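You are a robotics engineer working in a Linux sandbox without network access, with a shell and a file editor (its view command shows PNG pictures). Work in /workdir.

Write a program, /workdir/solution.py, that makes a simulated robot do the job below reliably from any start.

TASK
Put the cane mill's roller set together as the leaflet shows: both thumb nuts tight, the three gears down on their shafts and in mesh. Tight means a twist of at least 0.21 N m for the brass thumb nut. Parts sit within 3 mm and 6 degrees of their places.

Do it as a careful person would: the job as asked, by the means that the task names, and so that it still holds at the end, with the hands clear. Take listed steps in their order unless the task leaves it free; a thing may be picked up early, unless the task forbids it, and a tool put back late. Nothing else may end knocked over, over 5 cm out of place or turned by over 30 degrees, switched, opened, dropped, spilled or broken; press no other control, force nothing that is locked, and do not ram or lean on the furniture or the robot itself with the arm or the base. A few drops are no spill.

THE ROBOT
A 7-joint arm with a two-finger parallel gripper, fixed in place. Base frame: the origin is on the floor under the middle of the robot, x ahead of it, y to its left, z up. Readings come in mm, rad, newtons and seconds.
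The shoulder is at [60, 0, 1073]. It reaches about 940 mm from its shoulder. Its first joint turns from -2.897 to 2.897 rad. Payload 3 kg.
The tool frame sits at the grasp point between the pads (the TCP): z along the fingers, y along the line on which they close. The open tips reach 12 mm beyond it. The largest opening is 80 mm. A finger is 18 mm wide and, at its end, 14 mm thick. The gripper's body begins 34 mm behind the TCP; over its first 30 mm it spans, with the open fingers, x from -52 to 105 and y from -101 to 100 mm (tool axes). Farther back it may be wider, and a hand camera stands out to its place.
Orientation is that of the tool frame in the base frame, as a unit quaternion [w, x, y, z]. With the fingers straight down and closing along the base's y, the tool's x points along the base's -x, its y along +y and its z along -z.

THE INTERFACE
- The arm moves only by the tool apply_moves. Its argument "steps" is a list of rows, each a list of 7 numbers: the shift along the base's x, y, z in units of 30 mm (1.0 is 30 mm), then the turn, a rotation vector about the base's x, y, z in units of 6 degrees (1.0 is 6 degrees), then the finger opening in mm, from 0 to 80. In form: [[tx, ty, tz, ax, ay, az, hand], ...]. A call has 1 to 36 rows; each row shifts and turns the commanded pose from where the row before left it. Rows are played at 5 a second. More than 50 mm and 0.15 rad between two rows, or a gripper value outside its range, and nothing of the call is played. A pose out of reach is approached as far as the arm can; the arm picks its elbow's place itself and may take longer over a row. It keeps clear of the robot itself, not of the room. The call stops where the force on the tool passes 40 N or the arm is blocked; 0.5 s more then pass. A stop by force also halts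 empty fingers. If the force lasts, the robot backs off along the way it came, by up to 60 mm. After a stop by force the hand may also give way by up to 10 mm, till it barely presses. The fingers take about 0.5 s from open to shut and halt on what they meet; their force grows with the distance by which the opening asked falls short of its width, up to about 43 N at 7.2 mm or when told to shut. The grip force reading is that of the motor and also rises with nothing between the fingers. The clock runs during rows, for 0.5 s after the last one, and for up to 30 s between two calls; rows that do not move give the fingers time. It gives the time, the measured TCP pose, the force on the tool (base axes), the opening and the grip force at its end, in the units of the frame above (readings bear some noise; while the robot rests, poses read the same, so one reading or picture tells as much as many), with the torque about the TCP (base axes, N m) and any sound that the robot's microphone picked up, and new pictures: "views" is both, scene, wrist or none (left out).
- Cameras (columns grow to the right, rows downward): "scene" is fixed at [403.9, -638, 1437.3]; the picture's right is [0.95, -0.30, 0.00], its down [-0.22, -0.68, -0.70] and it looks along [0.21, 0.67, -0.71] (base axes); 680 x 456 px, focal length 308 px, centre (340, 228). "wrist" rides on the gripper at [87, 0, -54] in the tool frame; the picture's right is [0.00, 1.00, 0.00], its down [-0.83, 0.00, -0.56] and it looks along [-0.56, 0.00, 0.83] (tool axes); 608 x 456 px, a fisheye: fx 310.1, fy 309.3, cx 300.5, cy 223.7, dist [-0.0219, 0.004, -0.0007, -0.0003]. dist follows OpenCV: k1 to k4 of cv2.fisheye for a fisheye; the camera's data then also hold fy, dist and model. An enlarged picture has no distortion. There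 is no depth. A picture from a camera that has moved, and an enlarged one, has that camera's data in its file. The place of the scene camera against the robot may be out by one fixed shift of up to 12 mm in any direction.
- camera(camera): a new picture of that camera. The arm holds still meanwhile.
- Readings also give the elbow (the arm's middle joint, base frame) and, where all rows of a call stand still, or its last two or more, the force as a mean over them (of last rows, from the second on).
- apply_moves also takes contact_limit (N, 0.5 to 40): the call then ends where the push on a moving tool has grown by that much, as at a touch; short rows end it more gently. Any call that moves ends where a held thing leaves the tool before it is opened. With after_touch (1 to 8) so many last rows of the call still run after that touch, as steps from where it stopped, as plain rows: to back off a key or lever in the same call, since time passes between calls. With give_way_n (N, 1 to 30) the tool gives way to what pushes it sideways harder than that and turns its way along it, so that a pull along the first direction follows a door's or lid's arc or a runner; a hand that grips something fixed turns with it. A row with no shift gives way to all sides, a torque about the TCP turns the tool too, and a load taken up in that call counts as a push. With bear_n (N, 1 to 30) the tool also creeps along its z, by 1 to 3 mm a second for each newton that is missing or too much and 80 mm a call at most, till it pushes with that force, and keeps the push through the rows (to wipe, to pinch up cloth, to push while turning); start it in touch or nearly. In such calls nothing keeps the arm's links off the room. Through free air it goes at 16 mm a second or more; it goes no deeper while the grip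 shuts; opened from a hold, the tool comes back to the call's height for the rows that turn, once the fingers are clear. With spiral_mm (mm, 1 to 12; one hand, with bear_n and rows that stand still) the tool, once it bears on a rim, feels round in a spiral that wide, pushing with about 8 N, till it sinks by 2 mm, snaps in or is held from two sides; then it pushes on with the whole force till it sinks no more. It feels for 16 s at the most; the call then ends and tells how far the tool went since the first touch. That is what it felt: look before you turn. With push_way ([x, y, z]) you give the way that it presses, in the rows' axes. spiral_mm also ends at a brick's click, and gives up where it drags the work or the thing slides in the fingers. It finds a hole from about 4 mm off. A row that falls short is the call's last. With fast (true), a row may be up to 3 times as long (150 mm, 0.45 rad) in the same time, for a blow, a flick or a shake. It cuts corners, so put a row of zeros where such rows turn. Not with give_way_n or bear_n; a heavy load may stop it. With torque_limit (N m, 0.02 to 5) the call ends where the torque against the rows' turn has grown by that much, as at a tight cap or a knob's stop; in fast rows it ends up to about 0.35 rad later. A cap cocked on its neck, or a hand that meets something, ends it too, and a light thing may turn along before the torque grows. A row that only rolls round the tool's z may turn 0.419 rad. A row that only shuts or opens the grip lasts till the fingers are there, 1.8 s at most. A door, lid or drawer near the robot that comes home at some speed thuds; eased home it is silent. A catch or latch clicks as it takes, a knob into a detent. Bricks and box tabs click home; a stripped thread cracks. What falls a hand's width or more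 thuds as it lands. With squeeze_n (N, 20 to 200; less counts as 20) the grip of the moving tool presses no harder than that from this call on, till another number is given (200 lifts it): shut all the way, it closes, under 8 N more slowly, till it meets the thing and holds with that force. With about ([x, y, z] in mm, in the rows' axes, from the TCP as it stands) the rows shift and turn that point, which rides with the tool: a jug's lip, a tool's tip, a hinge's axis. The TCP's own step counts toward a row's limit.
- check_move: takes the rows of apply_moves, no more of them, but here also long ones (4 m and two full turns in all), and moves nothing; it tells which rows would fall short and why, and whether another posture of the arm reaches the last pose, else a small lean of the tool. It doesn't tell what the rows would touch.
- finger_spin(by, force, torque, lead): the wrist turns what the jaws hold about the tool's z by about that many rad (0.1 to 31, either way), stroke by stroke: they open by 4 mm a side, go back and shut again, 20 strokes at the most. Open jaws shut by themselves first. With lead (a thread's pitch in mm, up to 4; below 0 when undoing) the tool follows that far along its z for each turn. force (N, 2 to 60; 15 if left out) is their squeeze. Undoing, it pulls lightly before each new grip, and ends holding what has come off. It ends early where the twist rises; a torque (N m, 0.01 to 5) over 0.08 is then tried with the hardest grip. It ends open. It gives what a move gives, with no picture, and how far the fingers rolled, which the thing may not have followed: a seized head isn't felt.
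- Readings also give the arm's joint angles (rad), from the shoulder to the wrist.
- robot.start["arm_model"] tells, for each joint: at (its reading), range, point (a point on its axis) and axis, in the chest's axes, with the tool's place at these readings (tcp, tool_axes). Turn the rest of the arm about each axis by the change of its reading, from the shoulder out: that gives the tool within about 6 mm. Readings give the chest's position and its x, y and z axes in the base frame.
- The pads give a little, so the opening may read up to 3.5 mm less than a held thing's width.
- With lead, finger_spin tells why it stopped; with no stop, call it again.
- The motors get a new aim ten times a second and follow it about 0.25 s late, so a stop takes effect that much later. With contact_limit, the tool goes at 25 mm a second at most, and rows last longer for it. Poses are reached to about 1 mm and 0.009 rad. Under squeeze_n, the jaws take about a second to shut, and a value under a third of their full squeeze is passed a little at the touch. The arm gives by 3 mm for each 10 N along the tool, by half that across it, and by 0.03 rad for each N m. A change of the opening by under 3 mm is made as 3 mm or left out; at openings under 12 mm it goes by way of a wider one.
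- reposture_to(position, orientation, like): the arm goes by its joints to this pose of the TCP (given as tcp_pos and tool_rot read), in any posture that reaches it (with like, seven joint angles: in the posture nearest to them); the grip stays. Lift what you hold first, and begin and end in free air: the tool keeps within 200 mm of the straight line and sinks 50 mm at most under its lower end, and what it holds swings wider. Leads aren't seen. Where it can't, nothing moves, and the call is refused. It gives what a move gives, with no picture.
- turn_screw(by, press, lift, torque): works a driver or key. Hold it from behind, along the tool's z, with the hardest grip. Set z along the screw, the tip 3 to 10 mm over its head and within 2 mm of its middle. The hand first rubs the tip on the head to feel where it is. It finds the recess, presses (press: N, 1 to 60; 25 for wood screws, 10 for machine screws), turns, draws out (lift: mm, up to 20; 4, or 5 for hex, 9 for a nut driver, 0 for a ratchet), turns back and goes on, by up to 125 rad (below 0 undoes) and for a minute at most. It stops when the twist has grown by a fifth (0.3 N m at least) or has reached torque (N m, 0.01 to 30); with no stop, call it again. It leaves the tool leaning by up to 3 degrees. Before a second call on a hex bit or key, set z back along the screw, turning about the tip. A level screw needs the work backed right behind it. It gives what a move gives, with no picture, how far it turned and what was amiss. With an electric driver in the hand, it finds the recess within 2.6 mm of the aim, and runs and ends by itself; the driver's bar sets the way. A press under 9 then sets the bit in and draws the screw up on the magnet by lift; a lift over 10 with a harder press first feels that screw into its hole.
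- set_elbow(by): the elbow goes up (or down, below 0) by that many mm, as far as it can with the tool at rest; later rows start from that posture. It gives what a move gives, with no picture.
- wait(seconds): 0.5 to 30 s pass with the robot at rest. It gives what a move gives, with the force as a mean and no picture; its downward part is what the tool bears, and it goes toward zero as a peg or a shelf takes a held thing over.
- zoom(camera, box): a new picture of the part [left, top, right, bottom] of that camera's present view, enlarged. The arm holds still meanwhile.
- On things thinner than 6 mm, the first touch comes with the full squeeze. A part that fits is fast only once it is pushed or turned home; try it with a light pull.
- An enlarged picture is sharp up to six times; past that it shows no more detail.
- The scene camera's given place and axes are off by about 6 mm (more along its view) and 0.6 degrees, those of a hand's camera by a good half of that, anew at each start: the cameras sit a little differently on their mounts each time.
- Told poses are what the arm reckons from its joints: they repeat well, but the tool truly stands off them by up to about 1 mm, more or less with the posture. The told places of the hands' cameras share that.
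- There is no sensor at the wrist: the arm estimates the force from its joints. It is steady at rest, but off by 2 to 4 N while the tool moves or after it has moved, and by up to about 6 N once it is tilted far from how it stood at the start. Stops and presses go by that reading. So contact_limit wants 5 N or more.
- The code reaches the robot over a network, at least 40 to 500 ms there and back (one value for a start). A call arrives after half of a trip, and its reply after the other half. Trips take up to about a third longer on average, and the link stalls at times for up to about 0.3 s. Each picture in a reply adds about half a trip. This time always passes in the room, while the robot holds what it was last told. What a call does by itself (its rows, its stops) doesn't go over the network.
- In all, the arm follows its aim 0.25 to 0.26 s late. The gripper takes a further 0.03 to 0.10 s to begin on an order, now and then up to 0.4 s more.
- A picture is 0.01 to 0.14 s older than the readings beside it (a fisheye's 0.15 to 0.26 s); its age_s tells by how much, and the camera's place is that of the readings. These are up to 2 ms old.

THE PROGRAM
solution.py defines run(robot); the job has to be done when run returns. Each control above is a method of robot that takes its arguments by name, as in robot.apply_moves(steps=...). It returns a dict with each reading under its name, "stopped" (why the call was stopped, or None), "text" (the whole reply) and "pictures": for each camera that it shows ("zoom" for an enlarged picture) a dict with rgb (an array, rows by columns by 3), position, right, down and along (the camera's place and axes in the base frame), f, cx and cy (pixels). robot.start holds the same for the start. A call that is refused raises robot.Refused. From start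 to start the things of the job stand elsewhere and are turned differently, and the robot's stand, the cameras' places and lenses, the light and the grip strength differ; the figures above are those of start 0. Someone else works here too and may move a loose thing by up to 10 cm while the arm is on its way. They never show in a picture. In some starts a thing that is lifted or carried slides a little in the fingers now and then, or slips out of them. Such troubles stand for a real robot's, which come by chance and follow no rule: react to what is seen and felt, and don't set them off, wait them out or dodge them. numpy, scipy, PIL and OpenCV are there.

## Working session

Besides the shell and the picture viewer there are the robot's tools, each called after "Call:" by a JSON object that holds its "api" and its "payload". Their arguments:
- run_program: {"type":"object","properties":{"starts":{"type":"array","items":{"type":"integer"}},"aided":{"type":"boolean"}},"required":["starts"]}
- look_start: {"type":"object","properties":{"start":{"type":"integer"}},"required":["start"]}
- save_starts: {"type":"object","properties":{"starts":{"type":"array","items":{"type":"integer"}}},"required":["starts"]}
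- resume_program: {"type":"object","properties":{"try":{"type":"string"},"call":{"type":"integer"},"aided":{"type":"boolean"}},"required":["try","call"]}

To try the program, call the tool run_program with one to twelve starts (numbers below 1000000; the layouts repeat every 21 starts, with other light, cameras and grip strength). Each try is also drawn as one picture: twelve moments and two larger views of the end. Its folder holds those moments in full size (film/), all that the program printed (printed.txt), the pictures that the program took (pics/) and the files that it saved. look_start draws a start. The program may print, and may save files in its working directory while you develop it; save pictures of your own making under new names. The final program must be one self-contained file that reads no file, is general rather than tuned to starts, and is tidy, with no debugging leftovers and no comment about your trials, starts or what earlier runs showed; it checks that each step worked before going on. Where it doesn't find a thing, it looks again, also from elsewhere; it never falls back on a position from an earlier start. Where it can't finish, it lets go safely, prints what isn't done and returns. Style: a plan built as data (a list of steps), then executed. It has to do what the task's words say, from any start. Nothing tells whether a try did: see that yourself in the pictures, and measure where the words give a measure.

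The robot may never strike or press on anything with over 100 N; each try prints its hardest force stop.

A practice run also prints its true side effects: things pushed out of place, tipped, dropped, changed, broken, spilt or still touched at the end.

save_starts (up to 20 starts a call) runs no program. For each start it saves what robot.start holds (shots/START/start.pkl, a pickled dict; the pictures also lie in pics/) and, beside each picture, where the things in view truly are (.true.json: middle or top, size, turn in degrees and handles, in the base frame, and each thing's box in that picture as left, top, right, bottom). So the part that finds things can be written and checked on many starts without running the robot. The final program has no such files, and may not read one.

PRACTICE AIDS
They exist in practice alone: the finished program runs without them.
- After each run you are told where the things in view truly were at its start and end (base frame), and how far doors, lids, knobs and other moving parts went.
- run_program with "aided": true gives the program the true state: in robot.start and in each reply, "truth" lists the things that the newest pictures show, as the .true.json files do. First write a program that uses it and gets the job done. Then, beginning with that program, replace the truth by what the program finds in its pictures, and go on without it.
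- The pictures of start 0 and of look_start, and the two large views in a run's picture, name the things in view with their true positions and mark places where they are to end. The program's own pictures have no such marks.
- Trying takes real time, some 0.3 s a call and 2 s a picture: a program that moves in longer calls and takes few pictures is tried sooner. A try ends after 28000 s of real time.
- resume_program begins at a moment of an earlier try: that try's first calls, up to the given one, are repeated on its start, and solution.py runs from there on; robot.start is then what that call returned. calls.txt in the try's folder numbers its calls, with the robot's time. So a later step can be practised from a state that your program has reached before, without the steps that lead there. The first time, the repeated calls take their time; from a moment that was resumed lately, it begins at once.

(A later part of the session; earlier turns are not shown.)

```bash
cd /workdir; cat src/50_arm.py src/70_grips.py
```

```text
# ---------------------------------------------------------------- the arm

DOWN = np.diag([-1.0, 1.0, -1.0])
STRIDE = 33.0
TWIST_RANGE = (-108 * DEG, 198 * DEG)
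PLAIN_POSTURE = (0.0, 0.0, 2.1, 0.0, 1.0, 0.0)
ARM_LENGTH, FULL_LENGTH, WRIST_BEHIND, WRIST_ASIDE = 714.0, 719.5, 207.0, 88.0


def upright_tool(place, yaw):
    return pose(place, turn(yaw * UP) @ DOWN)


def viewpoint(point, distance, yaw, pitch=0.0):
    """The tool's pose that has a point in the middle of the camera's free view."""
    tool = upright_tool((0, 0, 0), yaw) @ spun(pitch, EY)
    return shifted(tool, point - carry(tool @ HAND_CAMERA, distance * unit(np.array([0, -0.12, 1]))))


class Arm:
    """Moves the tool by poses and takes pictures with the hand camera."""

    def __init__(self, robot):
        self.robot = robot
        self.shoulder = np.add(robot.start['chest position'], robot.start['arm_model']['point'][1])
        self.lens = robot.start['pictures']['wrist']
        self.mount = np.zeros(6)
        self.read(robot.start)
        self.aim, self.hand = self.tool, min(self.opening, 80.0)

    def read(self, reply):
        w, *xyz = reply['tool_rot']
        self.tool = pose(reply['tcp_pos'], Rotation.from_quat([*xyz, w]).as_matrix())
        self.opening, self.force = reply['opening'], np.array(reply['contact_force'])
        self.reply, self.moved = reply, True
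        return reply

    def bearing(self, place):
        return heading(place - self.shoulder)

    def distance(self, place):
        return float(np.linalg.norm((place - self.shoulder)[:2]))

    def attitude(self, tool):
        """The tool's yaw, counted as the wrist has to wind up for it, and its lean in its own axes."""
        lean = swing(-UP, tool[:3, 2])
        bearing = self.bearing(tool[:3, 3] - 150 * tool[:3, 2])
        middle = bearing + np.mean(TWIST_RANGE)
        yaw = middle + wrap(heading(-lean.T @ tool[:3, 0]) - middle)
        return yaw, turn(-yaw * UP) @ turn_of(lean), yaw - bearing

    def wrist(self, tool):
        along = tool[:3, 2]
        back = tool[:3, 3] - WRIST_BEHIND * along - self.shoulder
        return self.shoulder + back - WRIST_ASIDE * unit(back - (back @ along) * along)

    def stretch(self, tool):
        """How far from the shoulder the wrist has to be for a pose."""
        return float(np.linalg.norm(self.wrist(tool) - self.shoulder))

    def drawn_in(self, tool, distance=np.inf):
        """The pose moved toward the robot till it is in easy reach and within the distance."""
        while self.stretch(tool) > ARM_LENGTH - 6 or self.distance(tool[:3, 3]) > distance:
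            tool = shifted(tool, -3 * level(self.bearing(tool[:3, 3])))
        return tool

    def station(self, bearing, distance, height):
        return upright_tool((*(self.shoulder + distance * level(bearing))[:2], height), bearing)

    def between(self, start, end, stride=STRIDE, turning=0.135):
        """Poses on the way from start (left out) to end, along an arc round the robot."""
        first, last = (np.r_[self.bearing(tool[:3, 3]), self.distance(tool[:3, 3]), tool[2, 3], np.hstack(
            self.attitude(tool)[:2])] for tool in (start, end))
        change = last - first
        length = np.linalg.norm(change[:3] * (max(first[1], last[1]), 1, 1))
        count = int(max(1, np.ceil(length / stride), np.ceil(np.linalg.norm(change[3:]) / turning)))
        return [pose((*(self.shoulder + distance * level(bearing))[:2], height), turn(yaw * UP) @ turn(lean) @ DOWN)
                for bearing, distance, height, yaw, *lean in np.linspace(first, last, count + 1)[1:]]

    def rows(self, poses):
        return [[*map(float, (b[:3, 3] - a[:3, 3]) / 30), *map(float, turn_of(b[:3, :3] @ a[:3, :3].T) / (6 * DEG)),
                 float(self.hand)] for a, b in zip([self.aim, *poses], poses)]

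    def play(self, poses, **options):
        """Runs through the poses; gives the reason if it was stopped."""
        for first in range(0, len(poses), 36):
            batch = poses[first:first + 36]
            stopped = self.read(self.robot.apply_moves(steps=self.rows(batch), **options))['stopped']
            self.aim = batch[-1]
            if stopped or 'bear_n' in options or 'give_way_n' in options:
                self.aim = self.tool
            if stopped:
                return stopped
        return None

    def go(self, *targets, stride=STRIDE, opening=None, **options):
        if opening is not None:
            self.hand = float(np.clip(opening, 0, 80))
        poses = [self.aim]
        for target in targets:
            if not np.allclose(poses[-1], target, atol=1e-6):
                poses += self.between(poses[-1], target, stride)
        return self.play(poses[1:] or poses, **options)

    def miss(self, target):
        return (float(np.linalg.norm(target[:3, 3] - self.tool[:3, 3])),
                float(np.linalg.norm(turn_of(target[:3, :3] @ self.tool[:3, :3].T))))

    def reach(self, *targets, **options):
        """A move through free air that has to arrive."""
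        for _ in range(3):
            stopped = self.go(*targets, **options)
            if stopped:
                raise Trouble(f'the arm was stopped: {stopped}')
            shift, angle = self.miss(targets[-1])
            if shift < 1.2 and angle < 0.6 * DEG:
                self.aim = shifted(self.aim, 0.3 * (self.tool - self.aim)[:3, 3])
                return
            self.aim, targets = self.tool, targets[-1:]
        if shift > 3 or angle > 2 * DEG:
            raise Trouble('the arm fell short of a pose')

    def set_opening(self, opening, **options):
        self.hand = float(np.clip(opening, 0, 80))
        return self.play([self.aim], **options)

    def roll(self, angle, advance=0.0):
        """A quick turn about the tool's own axis; the tool advances that little way along it."""
        count = int(abs(angle) / 0.38) + 1
        return self.play([self.aim @ pose(share * advance * UP) @ spun(share * angle)
                          for share in np.arange(1, count + 1) / count])

    def stir(self, middle, radius):
        """Runs the tool round a small level circle."""
        circle = [shifted(middle, radius * level(angle)) for angle in np.arange(14) * np.pi / 6]
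        self.play([middle, *circle, middle], contact_limit=13)

    def wind(self, target):
        """Goes to a nearby pose that lies far round the tool's own axis."""
        self.roll(self.attitude(self.aim)[0] - self.attitude(target)[0])
        self.reach(target)

    def contorted(self):
        """Whether the first joint has wandered off the tool's bearing, or the wrist has flipped over."""
        joints = self.reply['joint angles']
        return abs(joints[0] - self.bearing(self.tool[:3, 3])) > 55 * DEG or abs(joints[4]) > 120 * DEG

    def reposture(self, tool):
        """Goes by the joints to an upright pose, with the elbow on top; tells whether there was a way."""
        *xyz, w = Rotation.from_matrix(tool[:3, :3]).as_quat()
        try:
            self.read(self.robot.reposture_to(position=tool[:3, 3].tolist(), orientation=np.r_[w, xyz].tolist(),
                                              like=[self.bearing(tool[:3, 3]), *PLAIN_POSTURE]))
        except self.robot.Refused:
            return False
        self.aim = self.tool
        return True

    def wait(self, seconds):
        self.read(self.robot.wait(seconds=seconds))
        self.moved = False

    def look(self, point, half):
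        """An enlarged picture of what lies within `half` mm of a point."""
        lens = self.lens
        local = carry(inverse(self.tool @ HAND_CAMERA), point)
        angle = np.arctan2(np.linalg.norm(local[:2]), local[2])
        size = np.clip(1.1 * half * lens['f'] / np.linalg.norm(local), 45, 200)
        middle = unit(local[:2]) * angle * (1 + lens['dist'][0] * angle ** 2) * lens['f'] + (lens['cx'], lens['cy'])
        middle = np.clip(middle, size, np.array(lens['rgb'].shape[1::-1]) - size)
        return self.zoom([*(middle - size), *(middle + size)])

    def zoom(self, box):
        """A picture is older than the readings beside it, so the arm first comes to rest."""
        if self.moved:
            self.wait(0.5)
        picture = self.robot.zoom(camera='wrist', box=[int(edge) for edge in box])['pictures']['zoom']
        camera = np.array([picture[k] for k in ('right', 'down', 'along')]).T
        axes = turn(turn_of(camera @ HAND_CAMERA[:3, :3].T))
        place = (self.tool[:3, 3] + picture['position'] - axes @ HAND_CAMERA[:3, 3]) / 2
        return View(picture, self.mount, pose(place, axes), self.opening)


# ---------------------------------------------------------------- choosing grips

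PAD_MIDDLE, PAD_HALF, FINGERTIP = 3.0, 9.0, 12.0
MOST_LEAN, REGRIP_COST = 52 * DEG, 8.0
HOVER, CLOSE_UP = 55.0, 24.0
# The tool's pose in the part's axes, the part's width between the pads and across their whole face,
# whether the part can be fitted in that grip, and by how much the fingers stop short of a full hold.
Grip = namedtuple('Grip', 'tool width girth lasting short', defaults=(0,))
# Where a part is taken: the width there, and how near to its foot the fingers may come.
HANDLES = {LARGE_ROLLER: (14, 85), SMALL_ROLLER: (14, 85), PLATE: (10, 8), NUT: (30, 4), BUSH: (32, 5),
           LARGE_GEAR: (24, 13.5), SMALL_GEAR: (24, 13.5)}
# How far past its foot the pads reach when a part is taken from below.
UNDERHAND = 12.6
# Where a lying roller is taken by its barrel if its shaft is out of reach, and how far short the fingers stop there.
BARREL_GRIPS = ((50, 0), (38, 0), (26, 0), (18, 5))


def grip_at(place, yaw, *turns):
    return functools.reduce(np.matmul, turns, upright_tool(place, yaw)) @ pose((0, 0, -PAD_MIDDLE))


def pad_reach(pitch):
    """How far a pitched pad reaches below its middle."""
    return PAD_HALF * (abs(np.cos(pitch)) + abs(np.sin(pitch)))


@functools.cache
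def grips_of(shape, lying):
    width, floor = HANDLES[shape]
    at = (0, TAB_Y) if shape is PLATE else (0, 0)
    yaws = (0, np.pi) if shape is PLATE else np.arange(36) * 10 * DEG
    if lying and shape in ROLLERS:
        places = [(floor + 11.5, 0, width, 0)] + [
            (height, skew, 2 * shape.radius, short) for height, short in BARREL_GRIPS for skew in span(0.35, 0.35)]
        turns = list(itertools.product(yaws, (-np.pi / 2, np.pi / 2), span(50 * DEG, 7 * DEG)))
        return [Grip(backed(grip_at((*at, height), yaw, spun(side, EY), spun(skew), spun(pitch, EY)), short), across,
                     across / np.cos(skew) + PAD_HALF * abs(np.tan(skew)), height > floor, short)
                for height, skew, across, short in places for yaw, side, pitch in turns]
    places = [(floor + pad_reach(pitch), pitch, width) for pitch in span((90 if lying else 50) * DEG, 5 * DEG)]
    if lying:
        widest = 2 * shape.radius if shape in GEARS else width
        places += [(UNDERHAND - pad_reach(pitch), np.pi + pitch, widest) for pitch in span(88 * DEG, 4 * DEG)]
    return [Grip(grip_at((*at, height), yaw, spun(pitch, EY)), across, across, not lying)
            for height, pitch, across in places for yaw in yaws]


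def backed(tool, by):
    return tool @ pose((0, 0, -by))


def lean_of(tool):
    return np.pi - tilt(tool)


def awkwardness(arm, tool):
    """What speaks against a pose of the tool, as far as the arm goes.

    A leaning hand backs off sideways; pointing outward near the robot, it would come in line with the forearm.
    """
    place, along = tool[:3, 3], tool[:3, 2]
    if lean_of(tool) > MOST_LEAN:
        return np.inf
    stretch = max(arm.stretch(tool), arm.stretch(shifted(tool, -HOVER * along * (1, 1, 0))))
    twist = arm.attitude(tool)[2]
    if stretch > FULL_LENGTH or not TWIST_RANGE[0] <= twist <= TWIST_RANGE[1]:
        return np.inf
    outward = np.arcsin(along @ level(arm.bearing(place))) - max(10, (arm.distance(place) - 500) / 7) * DEG
    return (lean_of(tool) / (8 * DEG) + abs(twist - 20 * DEG) / (90 * DEG) + max(0, outward) / (2 * DEG)
            + max(0, stretch - ARM_LENGTH + 6) ** 2 / 25)


def crowding(scene, tool, width, opening, part=None):
    """What speaks against a pose of the hand, as far as its neighbours go.

    The fingers need room open and shut on a part, and the hand on its way there and away.
    """
    gaps = scene.hand_gaps(tool, opening)
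    if gaps.min() < 0.7 or scene.gaps(carry(tool, finger_skin(round(width))), but=part).min() < 0.7:
        return np.inf
    if scene.gaps(scene.arm.wrist(tool) + WRIST_SKIN).min() < 2.7:
        return np.inf
    for back, rise in ((CLOSE_UP, 0), (HOVER, 0), (HOVER, 35), (HOVER, 70), (0, 35), (0, 70)):
        if scene.gaps(carry(shifted(backed(tool, back), rise * UP), HAND_SKIN)).min() < 2.7:
            return np.inf
    return float((np.maximum(0, 6 - gaps) ** 2).sum() / 5)


def cheapest(scene, options, part=None):
    """Of (cost, tool, width, payload) options, the easiest as (cost, payload, opening); its cost is infinite if none will do."""
    best = (np.inf, None, None)
    costs = [cost + awkwardness(scene.arm, tool) for cost, tool, _, _ in options]
    for index in np.argsort(costs):
        if costs[index] >= best[0]:
            break
        _, tool, width, payload = options[index]
        for spare, risk in ((14, 0), (7, 1.5)):
            total = costs[index] + risk + crowding(scene, tool, width, width + spare, part)
            if total < best[0]:
                best = (total, payload, width + spare)
    return best


def grip_options(scene, part, seat, shunned):
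    """The grips on a part with their costs.  Those near the shunned tool poses count as harder."""
    for grip in grips_of(part.shape, part.lying):
        tool = part.pose @ grip.tool
        if tool[2, 2] < -np.cos(MOST_LEAN):
            cost = 3 * sum(apart(tool, other) < 25 and abs(tool[:3, 1] @ other[:3, 1]) > 0.85 for other in shunned)
            if not grip.lasting and part.shape in ROLLERS:
                cost += REGRIP_COST + abs(grip.tool[2, 3] - 50) / 8 + (grip.girth - grip.width) / 2 + 3 * grip.short
            elif not grip.lasting:
                cost += 2 * REGRIP_COST + lean_of(grip.tool) / (2 * DEG)
            elif part.shape in (NUT, BUSH) and lean_of(grip.tool) > DEG:
                cost += 2 * REGRIP_COST + (lean_of(grip.tool) / (17 * DEG)) ** 2
            if part.shape is PLATE:
                cost += min(awkwardness(scene.arm, seat @ grip.tool), REGRIP_COST)
            yield cost, tool, grip.girth, grip


def choose_grip(scene, parts, seat, shunned):
    """The easiest part to take as (part, grip, opening); the grip is None if there is no way to take any."""
    choices = [(*cheapest(scene, list(grip_options(scene, part, seat, shunned)), part), part) for part in parts]
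    _, grip, opening, part = min(choices, key=lambda choice: choice[0])
    return part, grip, opening


def choose_goal(scene, goals, width):
    """Of (cost, pose) goals for the part in hand, the easiest as (pose, opening); None if none will do."""
    back = inverse(scene.held.pose)
    _, goal, opening = cheapest(scene, [(cost, shifted(goal @ back, 2 * UP), width, goal) for cost, goal in goals])
    return None if goal is None else (goal, opening)


def clear_spots(scene, size):
    """The best spots within easy reach for a thing of that size, as (cost, place)."""
    arm, spots = scene.arm, scene.spots(scene.frame[:3, 3], 560, 20, ())
    if scene.corner is not None:
        spots = spots[(carry(inverse(scene.corner), spots)[:, :2] > 70).all(1)]
    spots = spots[np.abs(np.linalg.norm((spots - arm.shoulder)[:, :2], axis=1) - 560) < 140]
    costs = np.linalg.norm((spots - arm.tool[:3, 3])[:, :2], axis=1) / 100
    for height, wanted, weight in ((10, 45 + size, 0.25), (130, 110, 0.05)):
        gaps = [shape.gap(carry(inverse(where), spots + height * UP)) for shape, where in scene.things() + scene.trays]
        costs += weight * np.maximum(0, wanted - np.min(gaps, axis=0))
    return [(costs[index], np.r_[spots[index, :2], scene.support(spots[index])]) for index in np.argsort(costs)[:6]]


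def bench_slopes(shape, lasting):
    """How a part may be let go, as (cost, degrees by which it is tipped toward the hand, mm over the table).

    A small part that was tipped over is set down nearly upright, or else on its side, to be righted from there,
    or at worst upside down again.
    """
    if shape in SMALL_PARTS:
        side = 84 if shape in GEARS else 93
        upright = [(slope / 3, slope, lift) for slope in range(0, 40, 6) for lift in (0, 6)]
        sideways = [(30 + 2 * more, side + more, lift) for more in (0, 3, 6, 9) for lift in range(0, 25, 6)]
        return upright + sideways + [(80, slope, 0) for slope in (160, 180)]
    slopes = [(0, 0)] if lasting else [(abs(slope) / 3, 90 + slope) for slope in span(20, 5)]
    return [(cost, slope, lift) for cost, slope in slopes for lift in (0, 6)]


def bench_goals(scene, lasting):
    """Ways to set the part in hand down, as (cost, pose) goals."""
    held, goals = scene.held, []
    facing = spun(np.pi - heading(-held.pose[2, :3])) @ pose(-held.shape.middle)
    for (cost, place), (extra, slope, lift) in itertools.product(clear_spots(scene, held.shape.size),
                                                                 bench_slopes(held.shape, lasting)):
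        rest = spun(slope * DEG, EY) @ facing
        for turned in all_round(12, rest):
            goal = shifted(turned, place + (lift - carry(rest, held.shape.cloud)[:, 2].min()) * UP)
            if scene.gaps(carry(shifted(goal, 7 * UP), held.shape.cloud)).min() > 5:
                goals.append((cost + extra + lift, goal))
    return goals
```

```bash
cd /workdir; cat src/60_scene.py
```

```text
# ---------------------------------------------------------------- what stands on the table

SURVEY_BOX = (130, 0, 470, 340)
SURVEY_STEP = 20 * DEG
SURVEYS = (((440, 370, 20 * DEG), (690, 320, 18 * DEG)), ((400, 260, 13 * DEG), (600, 230, 11 * DEG), (770, 230, 9 * DEG)))
TRAVEL_HEIGHT, CLEARANCE = 165.0, 30.0
TABLE_DROPS = (330, 300, 360, 270, 390)
STOCK = {LARGE_ROLLER: 1, SMALL_ROLLER: 2, PLATE: 1, NUT: 2, BUSH: 3, LARGE_GEAR: 1, SMALL_GEAR: 2}
KINDS = ((PLATE,), ROLLERS, (BUSH, NUT), GEARS)
FAINT, CLEAR = 0.4, 0.6


class Part:
    def __init__(self, shape, where):
        self.shape, self.pose = shape, where

    @property
    def middle(self):
        return carry(self.pose, self.shape.middle)

    @property
    def lying(self):
        return tilt(self.pose) > 45 * DEG


class Scene:
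    """Everything that the hand camera has shown, and the free space between."""

    def __init__(self, arm):
        self.arm = arm
        self.level = self.frame = self.leaflet = self.corner = None
        self.wall = -np.inf
        self.trays, self.loose, self.fitted, self.phantoms, self.held = [], [], [], [], None

    def find_frame(self):
        """Looks along the table from above till the frame shows; gives the views taken round it."""
        arm, views = self.arm, {}
        first, height = arm.bearing(arm.tool[:3, 3]), arm.shoulder[2] + 40
        arm.reach(pose((*arm.tool[:2, 3], max(height, arm.tool[2, 3])), arm.tool[:3, :3]))

        def views_from(numbers):
            for number in numbers:
                if number not in views and abs(first + number * SURVEY_STEP) < 2:
                    arm.reach(arm.station(first + number * SURVEY_STEP, 420, height))
                    views[number] = arm.zoom(SURVEY_BOX)
            return [views[number] for number in numbers if number in views]

        for drop, middle in itertools.product(TABLE_DROPS, (0, -2, 2, -4, 4, -6, 6)):
            seen = views_from((middle - 1, middle, middle + 1))
            match = frame_in(seen, spots_near(arm.shoulder - drop * UP, 1000, 5))
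            if match:
                self.frame, self.level = match.pose, match.pose[2, 3]
                middle = round((arm.bearing(match.pose[:3, 3]) - first) / SURVEY_STEP)
                return views_from(range(middle + 2, middle - 3, -1))
        raise Trouble('the frame was not found')

    def calibrate(self):
        """Finds how the camera sits on the hand, from the fingertips and from views all round the frame."""
        arm, middle = self.arm, carry(self.frame, (0, 0, 50))
        bearing, near, of_fingers = arm.bearing(middle), [], []
        for twist, pitch, distance in ((0, -15, 330), (-85, 0, 270), (0, 20, 280), (85, 0, 270), (165, 0, 290)):
            tool = arm.drawn_in(viewpoint(middle, distance, bearing + twist * DEG, pitch * DEG))
            if self.room(tool, 40) > 25:
                self.travel(tool, opening=40)
                near.append(arm.look(middle, 120))
                if len(of_fingers) < 4:
                    of_fingers.append(arm.look(carry(arm.tool, (9, 0, 2)), 32))
                    of_fingers[-1].hand = []
        match = fit_mount(self.frame, near, of_fingers)
        if match.share > 0.6:
            self.frame, self.level = levelled(match.pose), match.pose[2, 3]
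        return match

    def facing(self, half, step):
        """Turns of a thing whose y leads roughly away from the robot."""
        return [spun(self.arm.bearing(self.frame[:3, 3]) - np.pi / 2 + angle) for angle in span(half, step)]

    def find_corner(self, views):
        """Finds the table's edges and the wall beside it."""
        starts = [shifted(turned, self.frame[:3, 3]) @ pose((-600, -250, 0)) for turned in self.facing(0.7, 2 * DEG)]
        guess, score = best_of(CORNER, views, starts, square_grid(260, 10), 10)
        if score > 0.3:
            self.corner = locate(CORNER, guess, views, 15, 0.04).pose
            floor = [shifted(self.corner, -self.level * UP) @ pose((x, 0, 0)) for x in range(0, -300, -5)]
            strip = np.outer(np.linspace(-300, -100, 9), EY)
            red = [painted(views, carry(where, strip), 'red') > 0.5 for where in floor]
            self.wall = -5.0 * np.argmax(red) + 15

    def find_leaflet(self, views):
        """Finds the leaflet; as long as it does not show, it is taken to stand right behind the frame."""
        square = self.facing(0, 1)[0] if self.corner is None else self.corner
        self.leaflet = pose(self.frame[:3, 3], square[:3, :3]) @ pose((0, 135, 0))
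        spots = spots_near(carry(self.leaflet, (0, 70, 0)), 260, 8)
        for guess, score in hunt(LEAFLET, self.facing(0.7, 2 * DEG), views, spots, 8, 1):
            if score > 0.4:
                self.leaflet = locate(LEAFLET, guess, views, 10, 0.04).pose

    def tray_near(self, shape, guess, views):
        """A tray's score and pose.  Its rim shows several lines side by side, so it is first matched by their blur."""
        things = self.things()
        guess, score = best_of(shape, views, turns_of(shape, guess, 0.05, 0.0075), square_grid(14, 1), 3, things)
        return score, fit(shape, guess, views, ON_LEVEL, 1, things).pose

    def find_trays(self, views):
        self.trays = []
        for shape, contents in zip(TRAYS, ((*ROLLERS, NUT), (*GEARS, BUSH, PLATE))):
            places = [part.middle for part in self.loose if part.shape in contents]
            spots = self.spots(np.mean(places, axis=0), 190, 6, ()) if places else np.zeros((0, 3))
            guesses = hunt(shape, self.facing(0.7, 2.5 * DEG), views, spots, 6, 4, self.things(), eyes=2)
            found = [self.tray_near(shape, guess, views_of(views, guess[:3, 3])) for guess, _ in guesses]
            score, where = max(found, key=lambda tray: tray[0], default=(0, None))
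            if score > 0.5:
                self.trays.append((shape, where))

    def follow_trays(self, place):
        """Measures the trays round a place again, from close by."""
        views = self.look_round(place)
        for index, (shape, where) in enumerate(self.trays):
            if apart(where, pose(place)) < 220:
                score, where = self.tray_near(shape, where, views)
                if score > CLEAR:
                    self.trays[index] = shape, where

    def spots(self, middle, reach, step, things):
        """Spots on the table round a place that are within reach and free of the things."""
        spots = spots_near(np.r_[middle[:2], self.level], reach, step)
        distance = np.linalg.norm((spots - self.arm.shoulder)[:, :2], axis=1)
        spots = spots[(distance > 280) & (distance < 1000)]
        if self.corner is not None:
            spots = spots[(carry(inverse(self.corner), spots)[:, :2] > 0).all(1)]
        for shape, where in things:
            spots = spots[shape.gap(carry(inverse(where), spots + 10 * UP)) > 4]
        return spots

    def spots_on_plate(self, step):
        """Like `spots`, for the top of the fitted plate, which stands in for a tray's floor."""
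        grid = square_grid(105, step)
        return carry(self.frame, grid[np.abs(grid[:, 1]) < 50] + (POST_TOP + PLATE_THICK - TRAY_FLOOR) * UP)

    def missing(self, shape):
        known = [part.shape for part in self.loose] + [other for other, _ in self.fitted + self.in_hand(np.eye(4))]
        return STOCK[shape] - known.count(shape)

    def unfitted(self, kind):
        """The shapes of a kind of which a part has yet to be fitted."""
        return [shape for shape in kind if sum(other is shape for other, _ in self.fitted) < STOCK[shape]]

    def likelihood(self, worth, shape, where):
        """A sighting's merit, less where such a part was seen in vain before.

        A bush or nut that is upside down fits an upright one set too low.
        """
        too_low = shape in SMALL_PARTS and tilt(where) < 1 * DEG and where[2, 3] < self.support(where[:3, 3]) - 3
        return worth - 0.1 * too_low - 0.05 * sum(overlap((shape, where), phantom) for phantom in self.phantoms) ** 2

    def adopt(self, found, least):
        """Counts the best sightings among the loose parts.  One more than the stock holds has to be a clear one."""
        for worth, shape, where in sorted(found, key=lambda sighting: -sighting[0]):
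            if worth > (least if self.missing(shape) > 0 else CLEAR) and not any(
                    overlap((shape, shifted(where, 2 * UP)), thing) for thing in self.things()):
                self.loose.append(Part(shape, where))

    def take_stock(self, views, middle, reach, sure=FAINT):
        """Adds the parts that show round a place and are not known yet.

        Sightings that are not sure have to wait till all ways to rest have been tried.
        """
        found = []
        for way, kind in itertools.product(range(4), KINDS):
            if way >= len(rests_of(kind[0])) or all(self.missing(shape) <= 0 for shape in kind):
                continue
            things = self.things()
            for shape in self.unfitted(kind):
                rest, count = rests_of(shape)[way], max(self.missing(shape), 0)
                seen = []
                if way == 0 or count:
                    spots = self.spots(middle, reach, rest.step, things)
                    seen += sightings(shape, rest, views, spots, count + (9 if rest.rock else 3), things)
                if way == 0 and count and not self.unfitted([PLATE]):
                    fallen = sightings(shape, rest, views, self.spots_on_plate(rest.step), 6, things)
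                    seen += [(worth, where) for worth, where in fallen if worth > CLEAR]
                found += [(self.likelihood(worth, shape, where), shape, where) for worth, where in seen]
            self.adopt(found, sure)
        self.adopt(found, FAINT)

    def survey(self, distance, height, step):
        """Views from a row of stations above the table."""
        self.unwind()
        arm, views = self.arm, []
        bearings = arm.bearing(self.frame[:3, 3]) + span(40 * DEG, step)
        for bearing in bearings[::-1 if arm.bearing(arm.aim[:3, 3]) > bearings.mean() else 1]:
            tool = arm.drawn_in(arm.station(bearing, distance, self.level + height))
            if self.room(tool, 80) > 25:
                self.travel(tool, opening=80)
                views.append(arm.zoom(SURVEY_BOX))
        return views

    def look_round(self, place, distance=300, half=190):
        """Views of a place from three sides."""
        arm, views = self.arm, []
        middle = np.r_[place[:2], self.level + 20]
        for twist, pitch in ((0, 4), (-50, -8), (60, -8)):
            tool = arm.drawn_in(viewpoint(middle, distance, arm.bearing(middle) + twist * DEG, pitch * DEG))
            while self.room(tool, 80) < 25 and arm.distance(tool[:3, 3]) > 400:
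                tool = arm.drawn_in(shifted(tool, 10 * UP), arm.distance(tool[:3, 3]) - 15)
            self.travel(tool, opening=None if self.held else 80)
            views.append(arm.look(middle, half))
        return views

    def search(self, shape, near=None):
        """Looks for a kind of part, first round a place and then all over the table, till one more is known."""
        known = self.missing(shape)
        if near is not None:
            self.take_stock(self.look_round(near), near, 200, CLEAR)
        for stations in SURVEYS:
            if self.missing(shape) < known:
                return
            views = [view for station in stations for view in self.survey(*station)]
            self.take_stock(views, self.frame[:3, 3], 680, CLEAR)

    def doubt(self, part):
        """Forgets a part that is not as it seemed, and looks for it again."""
        self.loose.remove(part)
        self.phantoms.append((part.shape, part.pose))
        self.search(part.shape, part.middle)

    def landmark(self):
        """The index in the assembly of the part that shows best where the frame stands."""
        return max(k for k, (shape, _) in enumerate(self.assembly()) if shape in (FRAME, PLATE))

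    def outlook(self, tool, mark):
        """How well both ends of the frame, and a marked spot over it, would show from a pose."""
        camera, (shape, where) = tool @ HAND_CAMERA, self.assembly()[self.landmark()]
        eye, shares = camera[:3, 3], []
        in_the_way = self.in_hand(tool) + [(PALM, tool), (finger_shape(30.0), tool)]
        edges = shape.edges(where, eye)[0]
        ends = [edges[side * (edges - where[:3, 3]) @ where[:3, 0] > 60] for side in (-1, 1)]
        for points in [edges, *ends] + ([] if mark is None else [mark + square_grid(12, 6)]):
            shown = unit(points - eye) @ camera[:3, 2] > np.cos(33 * DEG)
            for other, there in in_the_way:
                shown &= ~other.hides(carry(inverse(there), points), carry(inverse(there), eye), 8.0)
            shares.append(shown.sum() / max(len(shown), 1) + 0.05)
        return np.prod(shares) ** 1.5 / np.linalg.norm(where[:3, 3] - eye)

    def follow_frame(self, tool, mark=None):
        """Measures again where the frame stands, from a good outlook near a pose of the tool."""
        arm = self.arm
        low = min(carry(where, shape.cloud)[:, 2].min() for shape, where in self.in_hand(tool) + [(finger_shape(30.0), tool)])
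        lifts = self.level + TRAVEL_HEIGHT - low + np.array([-105, -70, -35, 0, 35, 70])
        poses = [arm.drawn_in(shifted(tool, aside + lift * UP)) for aside in square_grid(140, 35) for lift in lifts]
        poses.sort(key=lambda where: -self.outlook(where, mark) / (1 + apart(where, tool) / 300))
        self.travel(next((where for where in poses if self.room(where, 30) > 20), poses[0]))
        index = self.landmark()
        shape, where = self.assembly()[index]
        views = [arm.look(carry(where, shape.middle), 125)]
        for within, yaw in ((8, 0.04), (40, 0.2), (130, 0.6)):
            others = self.assembly()[:index] + self.assembly()[index + 1:] if within < 10 else []
            match = locate(shape, where, views, within, yaw, blockers=others + self.in_hand(arm.tool))
            if match.share > 0.48 and match.count > 40:
                moved = match.pose @ inverse(where) @ self.frame
                self.frame = flat(*moved[:2, 3], self.level, heading(moved[:3, 0]))
                return
        raise Trouble('the frame is not where it stood')

    # What is where

    def assembly(self):
        return [(FRAME, self.frame)] + [(shape, self.frame @ where) for shape, where in self.fitted]

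    def things(self, but=None):
        loose = [(part.shape, part.pose) for part in self.loose if part is not but]
        return [(LEAFLET, self.leaflet)] + self.assembly() + loose

    def in_hand(self, tool):
        return [(self.held.shape, tool @ self.held.pose)] if self.held else []

    def on_frame(self, part):
        return bool((np.abs(carry(inverse(self.frame), part.middle)[:2]) < (110, 62)).all())

    def support(self, place):
        """The height of the table or tray at a place."""
        in_tray = any(TRAY_BOTTOM.gap(carry(inverse(where), [(*place[:2], self.level)]))[0] < 2 for _, where in self.trays)
        return self.level + TRAY_FLOOR * in_tray

    def gaps(self, points, but=None):
        """The least distances of the points from the table, the wall and each known thing near them."""
        gaps = [points[:, 2].min() - self.level]
        if self.corner is not None:
            gaps.append(carry(inverse(self.corner), points)[:, 0].min() - self.wall)
        for shape, where in self.things(but) + self.trays + [(TRAY_BOTTOM, where) for _, where in self.trays]:
            near = points[np.linalg.norm(points - carry(where, shape.middle), axis=1) < shape.size + 50]
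            if len(near):
                gaps.append(shape.gap(carry(inverse(where), near)).min())
        return np.array(gaps)

    def hand_gaps(self, tool, opening):
        """The gaps round the fingers, and round the hand less a margin."""
        return np.r_[self.gaps(carry(tool, finger_skin(round(opening)))), self.gaps(carry(tool, HAND_SKIN)) - 2]

    def room(self, tool, opening):
        """How much room the hand and what it holds have in a pose."""
        load = [self.gaps(carry(where, shape.cloud)).min() for shape, where in self.in_hand(tool)]
        return min([self.hand_gaps(tool, opening).min(), *load])

    def unwind(self):
        """Brings a contorted arm back to its plain posture, high over the table."""
        arm = self.arm
        if self.frame is None or not arm.contorted():
            return
        here, middle = arm.bearing(arm.tool[:3, 3]), arm.bearing(self.frame[:3, 3])
        arm.go(arm.drawn_in(pose((*arm.tool[:2, 3], self.level + 400), arm.tool[:3, :3])))
        for bearing, distance, height in (((here + middle) / 2, 470, 400), (here, 520, 480), (middle, 420, 450)):
            if arm.reposture(arm.station(bearing, distance, self.level + height)):
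                return
            arm.go(arm.station(bearing, distance, self.level + height))

    def travel(self, target, opening=None):
        """Goes to a pose: straight if it is near and the way is clear, else up, across and down.

        A part is carried no higher than it has to be, so that it comes to no harm if it slips out.
        """
        arm = self.arm
        body = np.vstack([HAND_SKIN[::3], finger_skin(80)[::3], finger_skin(20)[::3],
                          *(carry(where, shape.cloud) for shape, where in self.in_hand(np.eye(4)))])

        def lift_for(tool):
            points = carry(tool, body)
            most = max(0, self.level + TRAVEL_HEIGHT - points[:, 2].min())
            lifts = np.arange(0, most, 15) if self.held else ()
            return next((lift for lift in lifts if self.gaps(points + lift * UP).min() > CLEARANCE), most)

        def crossing(start, end):
            across = [start, *arm.between(start, end)]
            if self.held:
                across = [pose((*tool[:2, 3], min(start[2, 3], end[2, 3])), tool[:3, :3]) for tool in across]
            lifts = [lift_for(tool) for tool in across]
            return [shifted(tool, max(lifts[max(k - 1, 0):k + 2]) * UP) for k, tool in enumerate(across)]

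        def margin(way):
            poses = [step for a, b in zip(way, way[1:]) for step in arm.between(a, b, 25, 0.2)]
            if max(map(arm.stretch, poses)) > max(ARM_LENGTH, arm.stretch(way[0]), arm.stretch(way[-1])) + 1:
                return -np.inf
            return min(self.gaps(carry(tool, body)).min() for tool in poses)

        ways = [(np.inf, [])] if apart(arm.aim, target) < 90 and margin([arm.aim, target]) > 12 else []
        start, end = (arm.drawn_in(shifted(tool, lift_for(tool) * UP)) for tool in (arm.aim, target))
        for limit in (np.inf, 650, 560, 470):
            if not ways or ways[-1][0] <= 15:
                way = [start, *crossing(arm.drawn_in(start, limit), arm.drawn_in(end, limit)), end]
                ways.append((margin(way), way))
        arm.reach(*max(ways, key=lambda option: option[0])[1], target, opening=opening)
```

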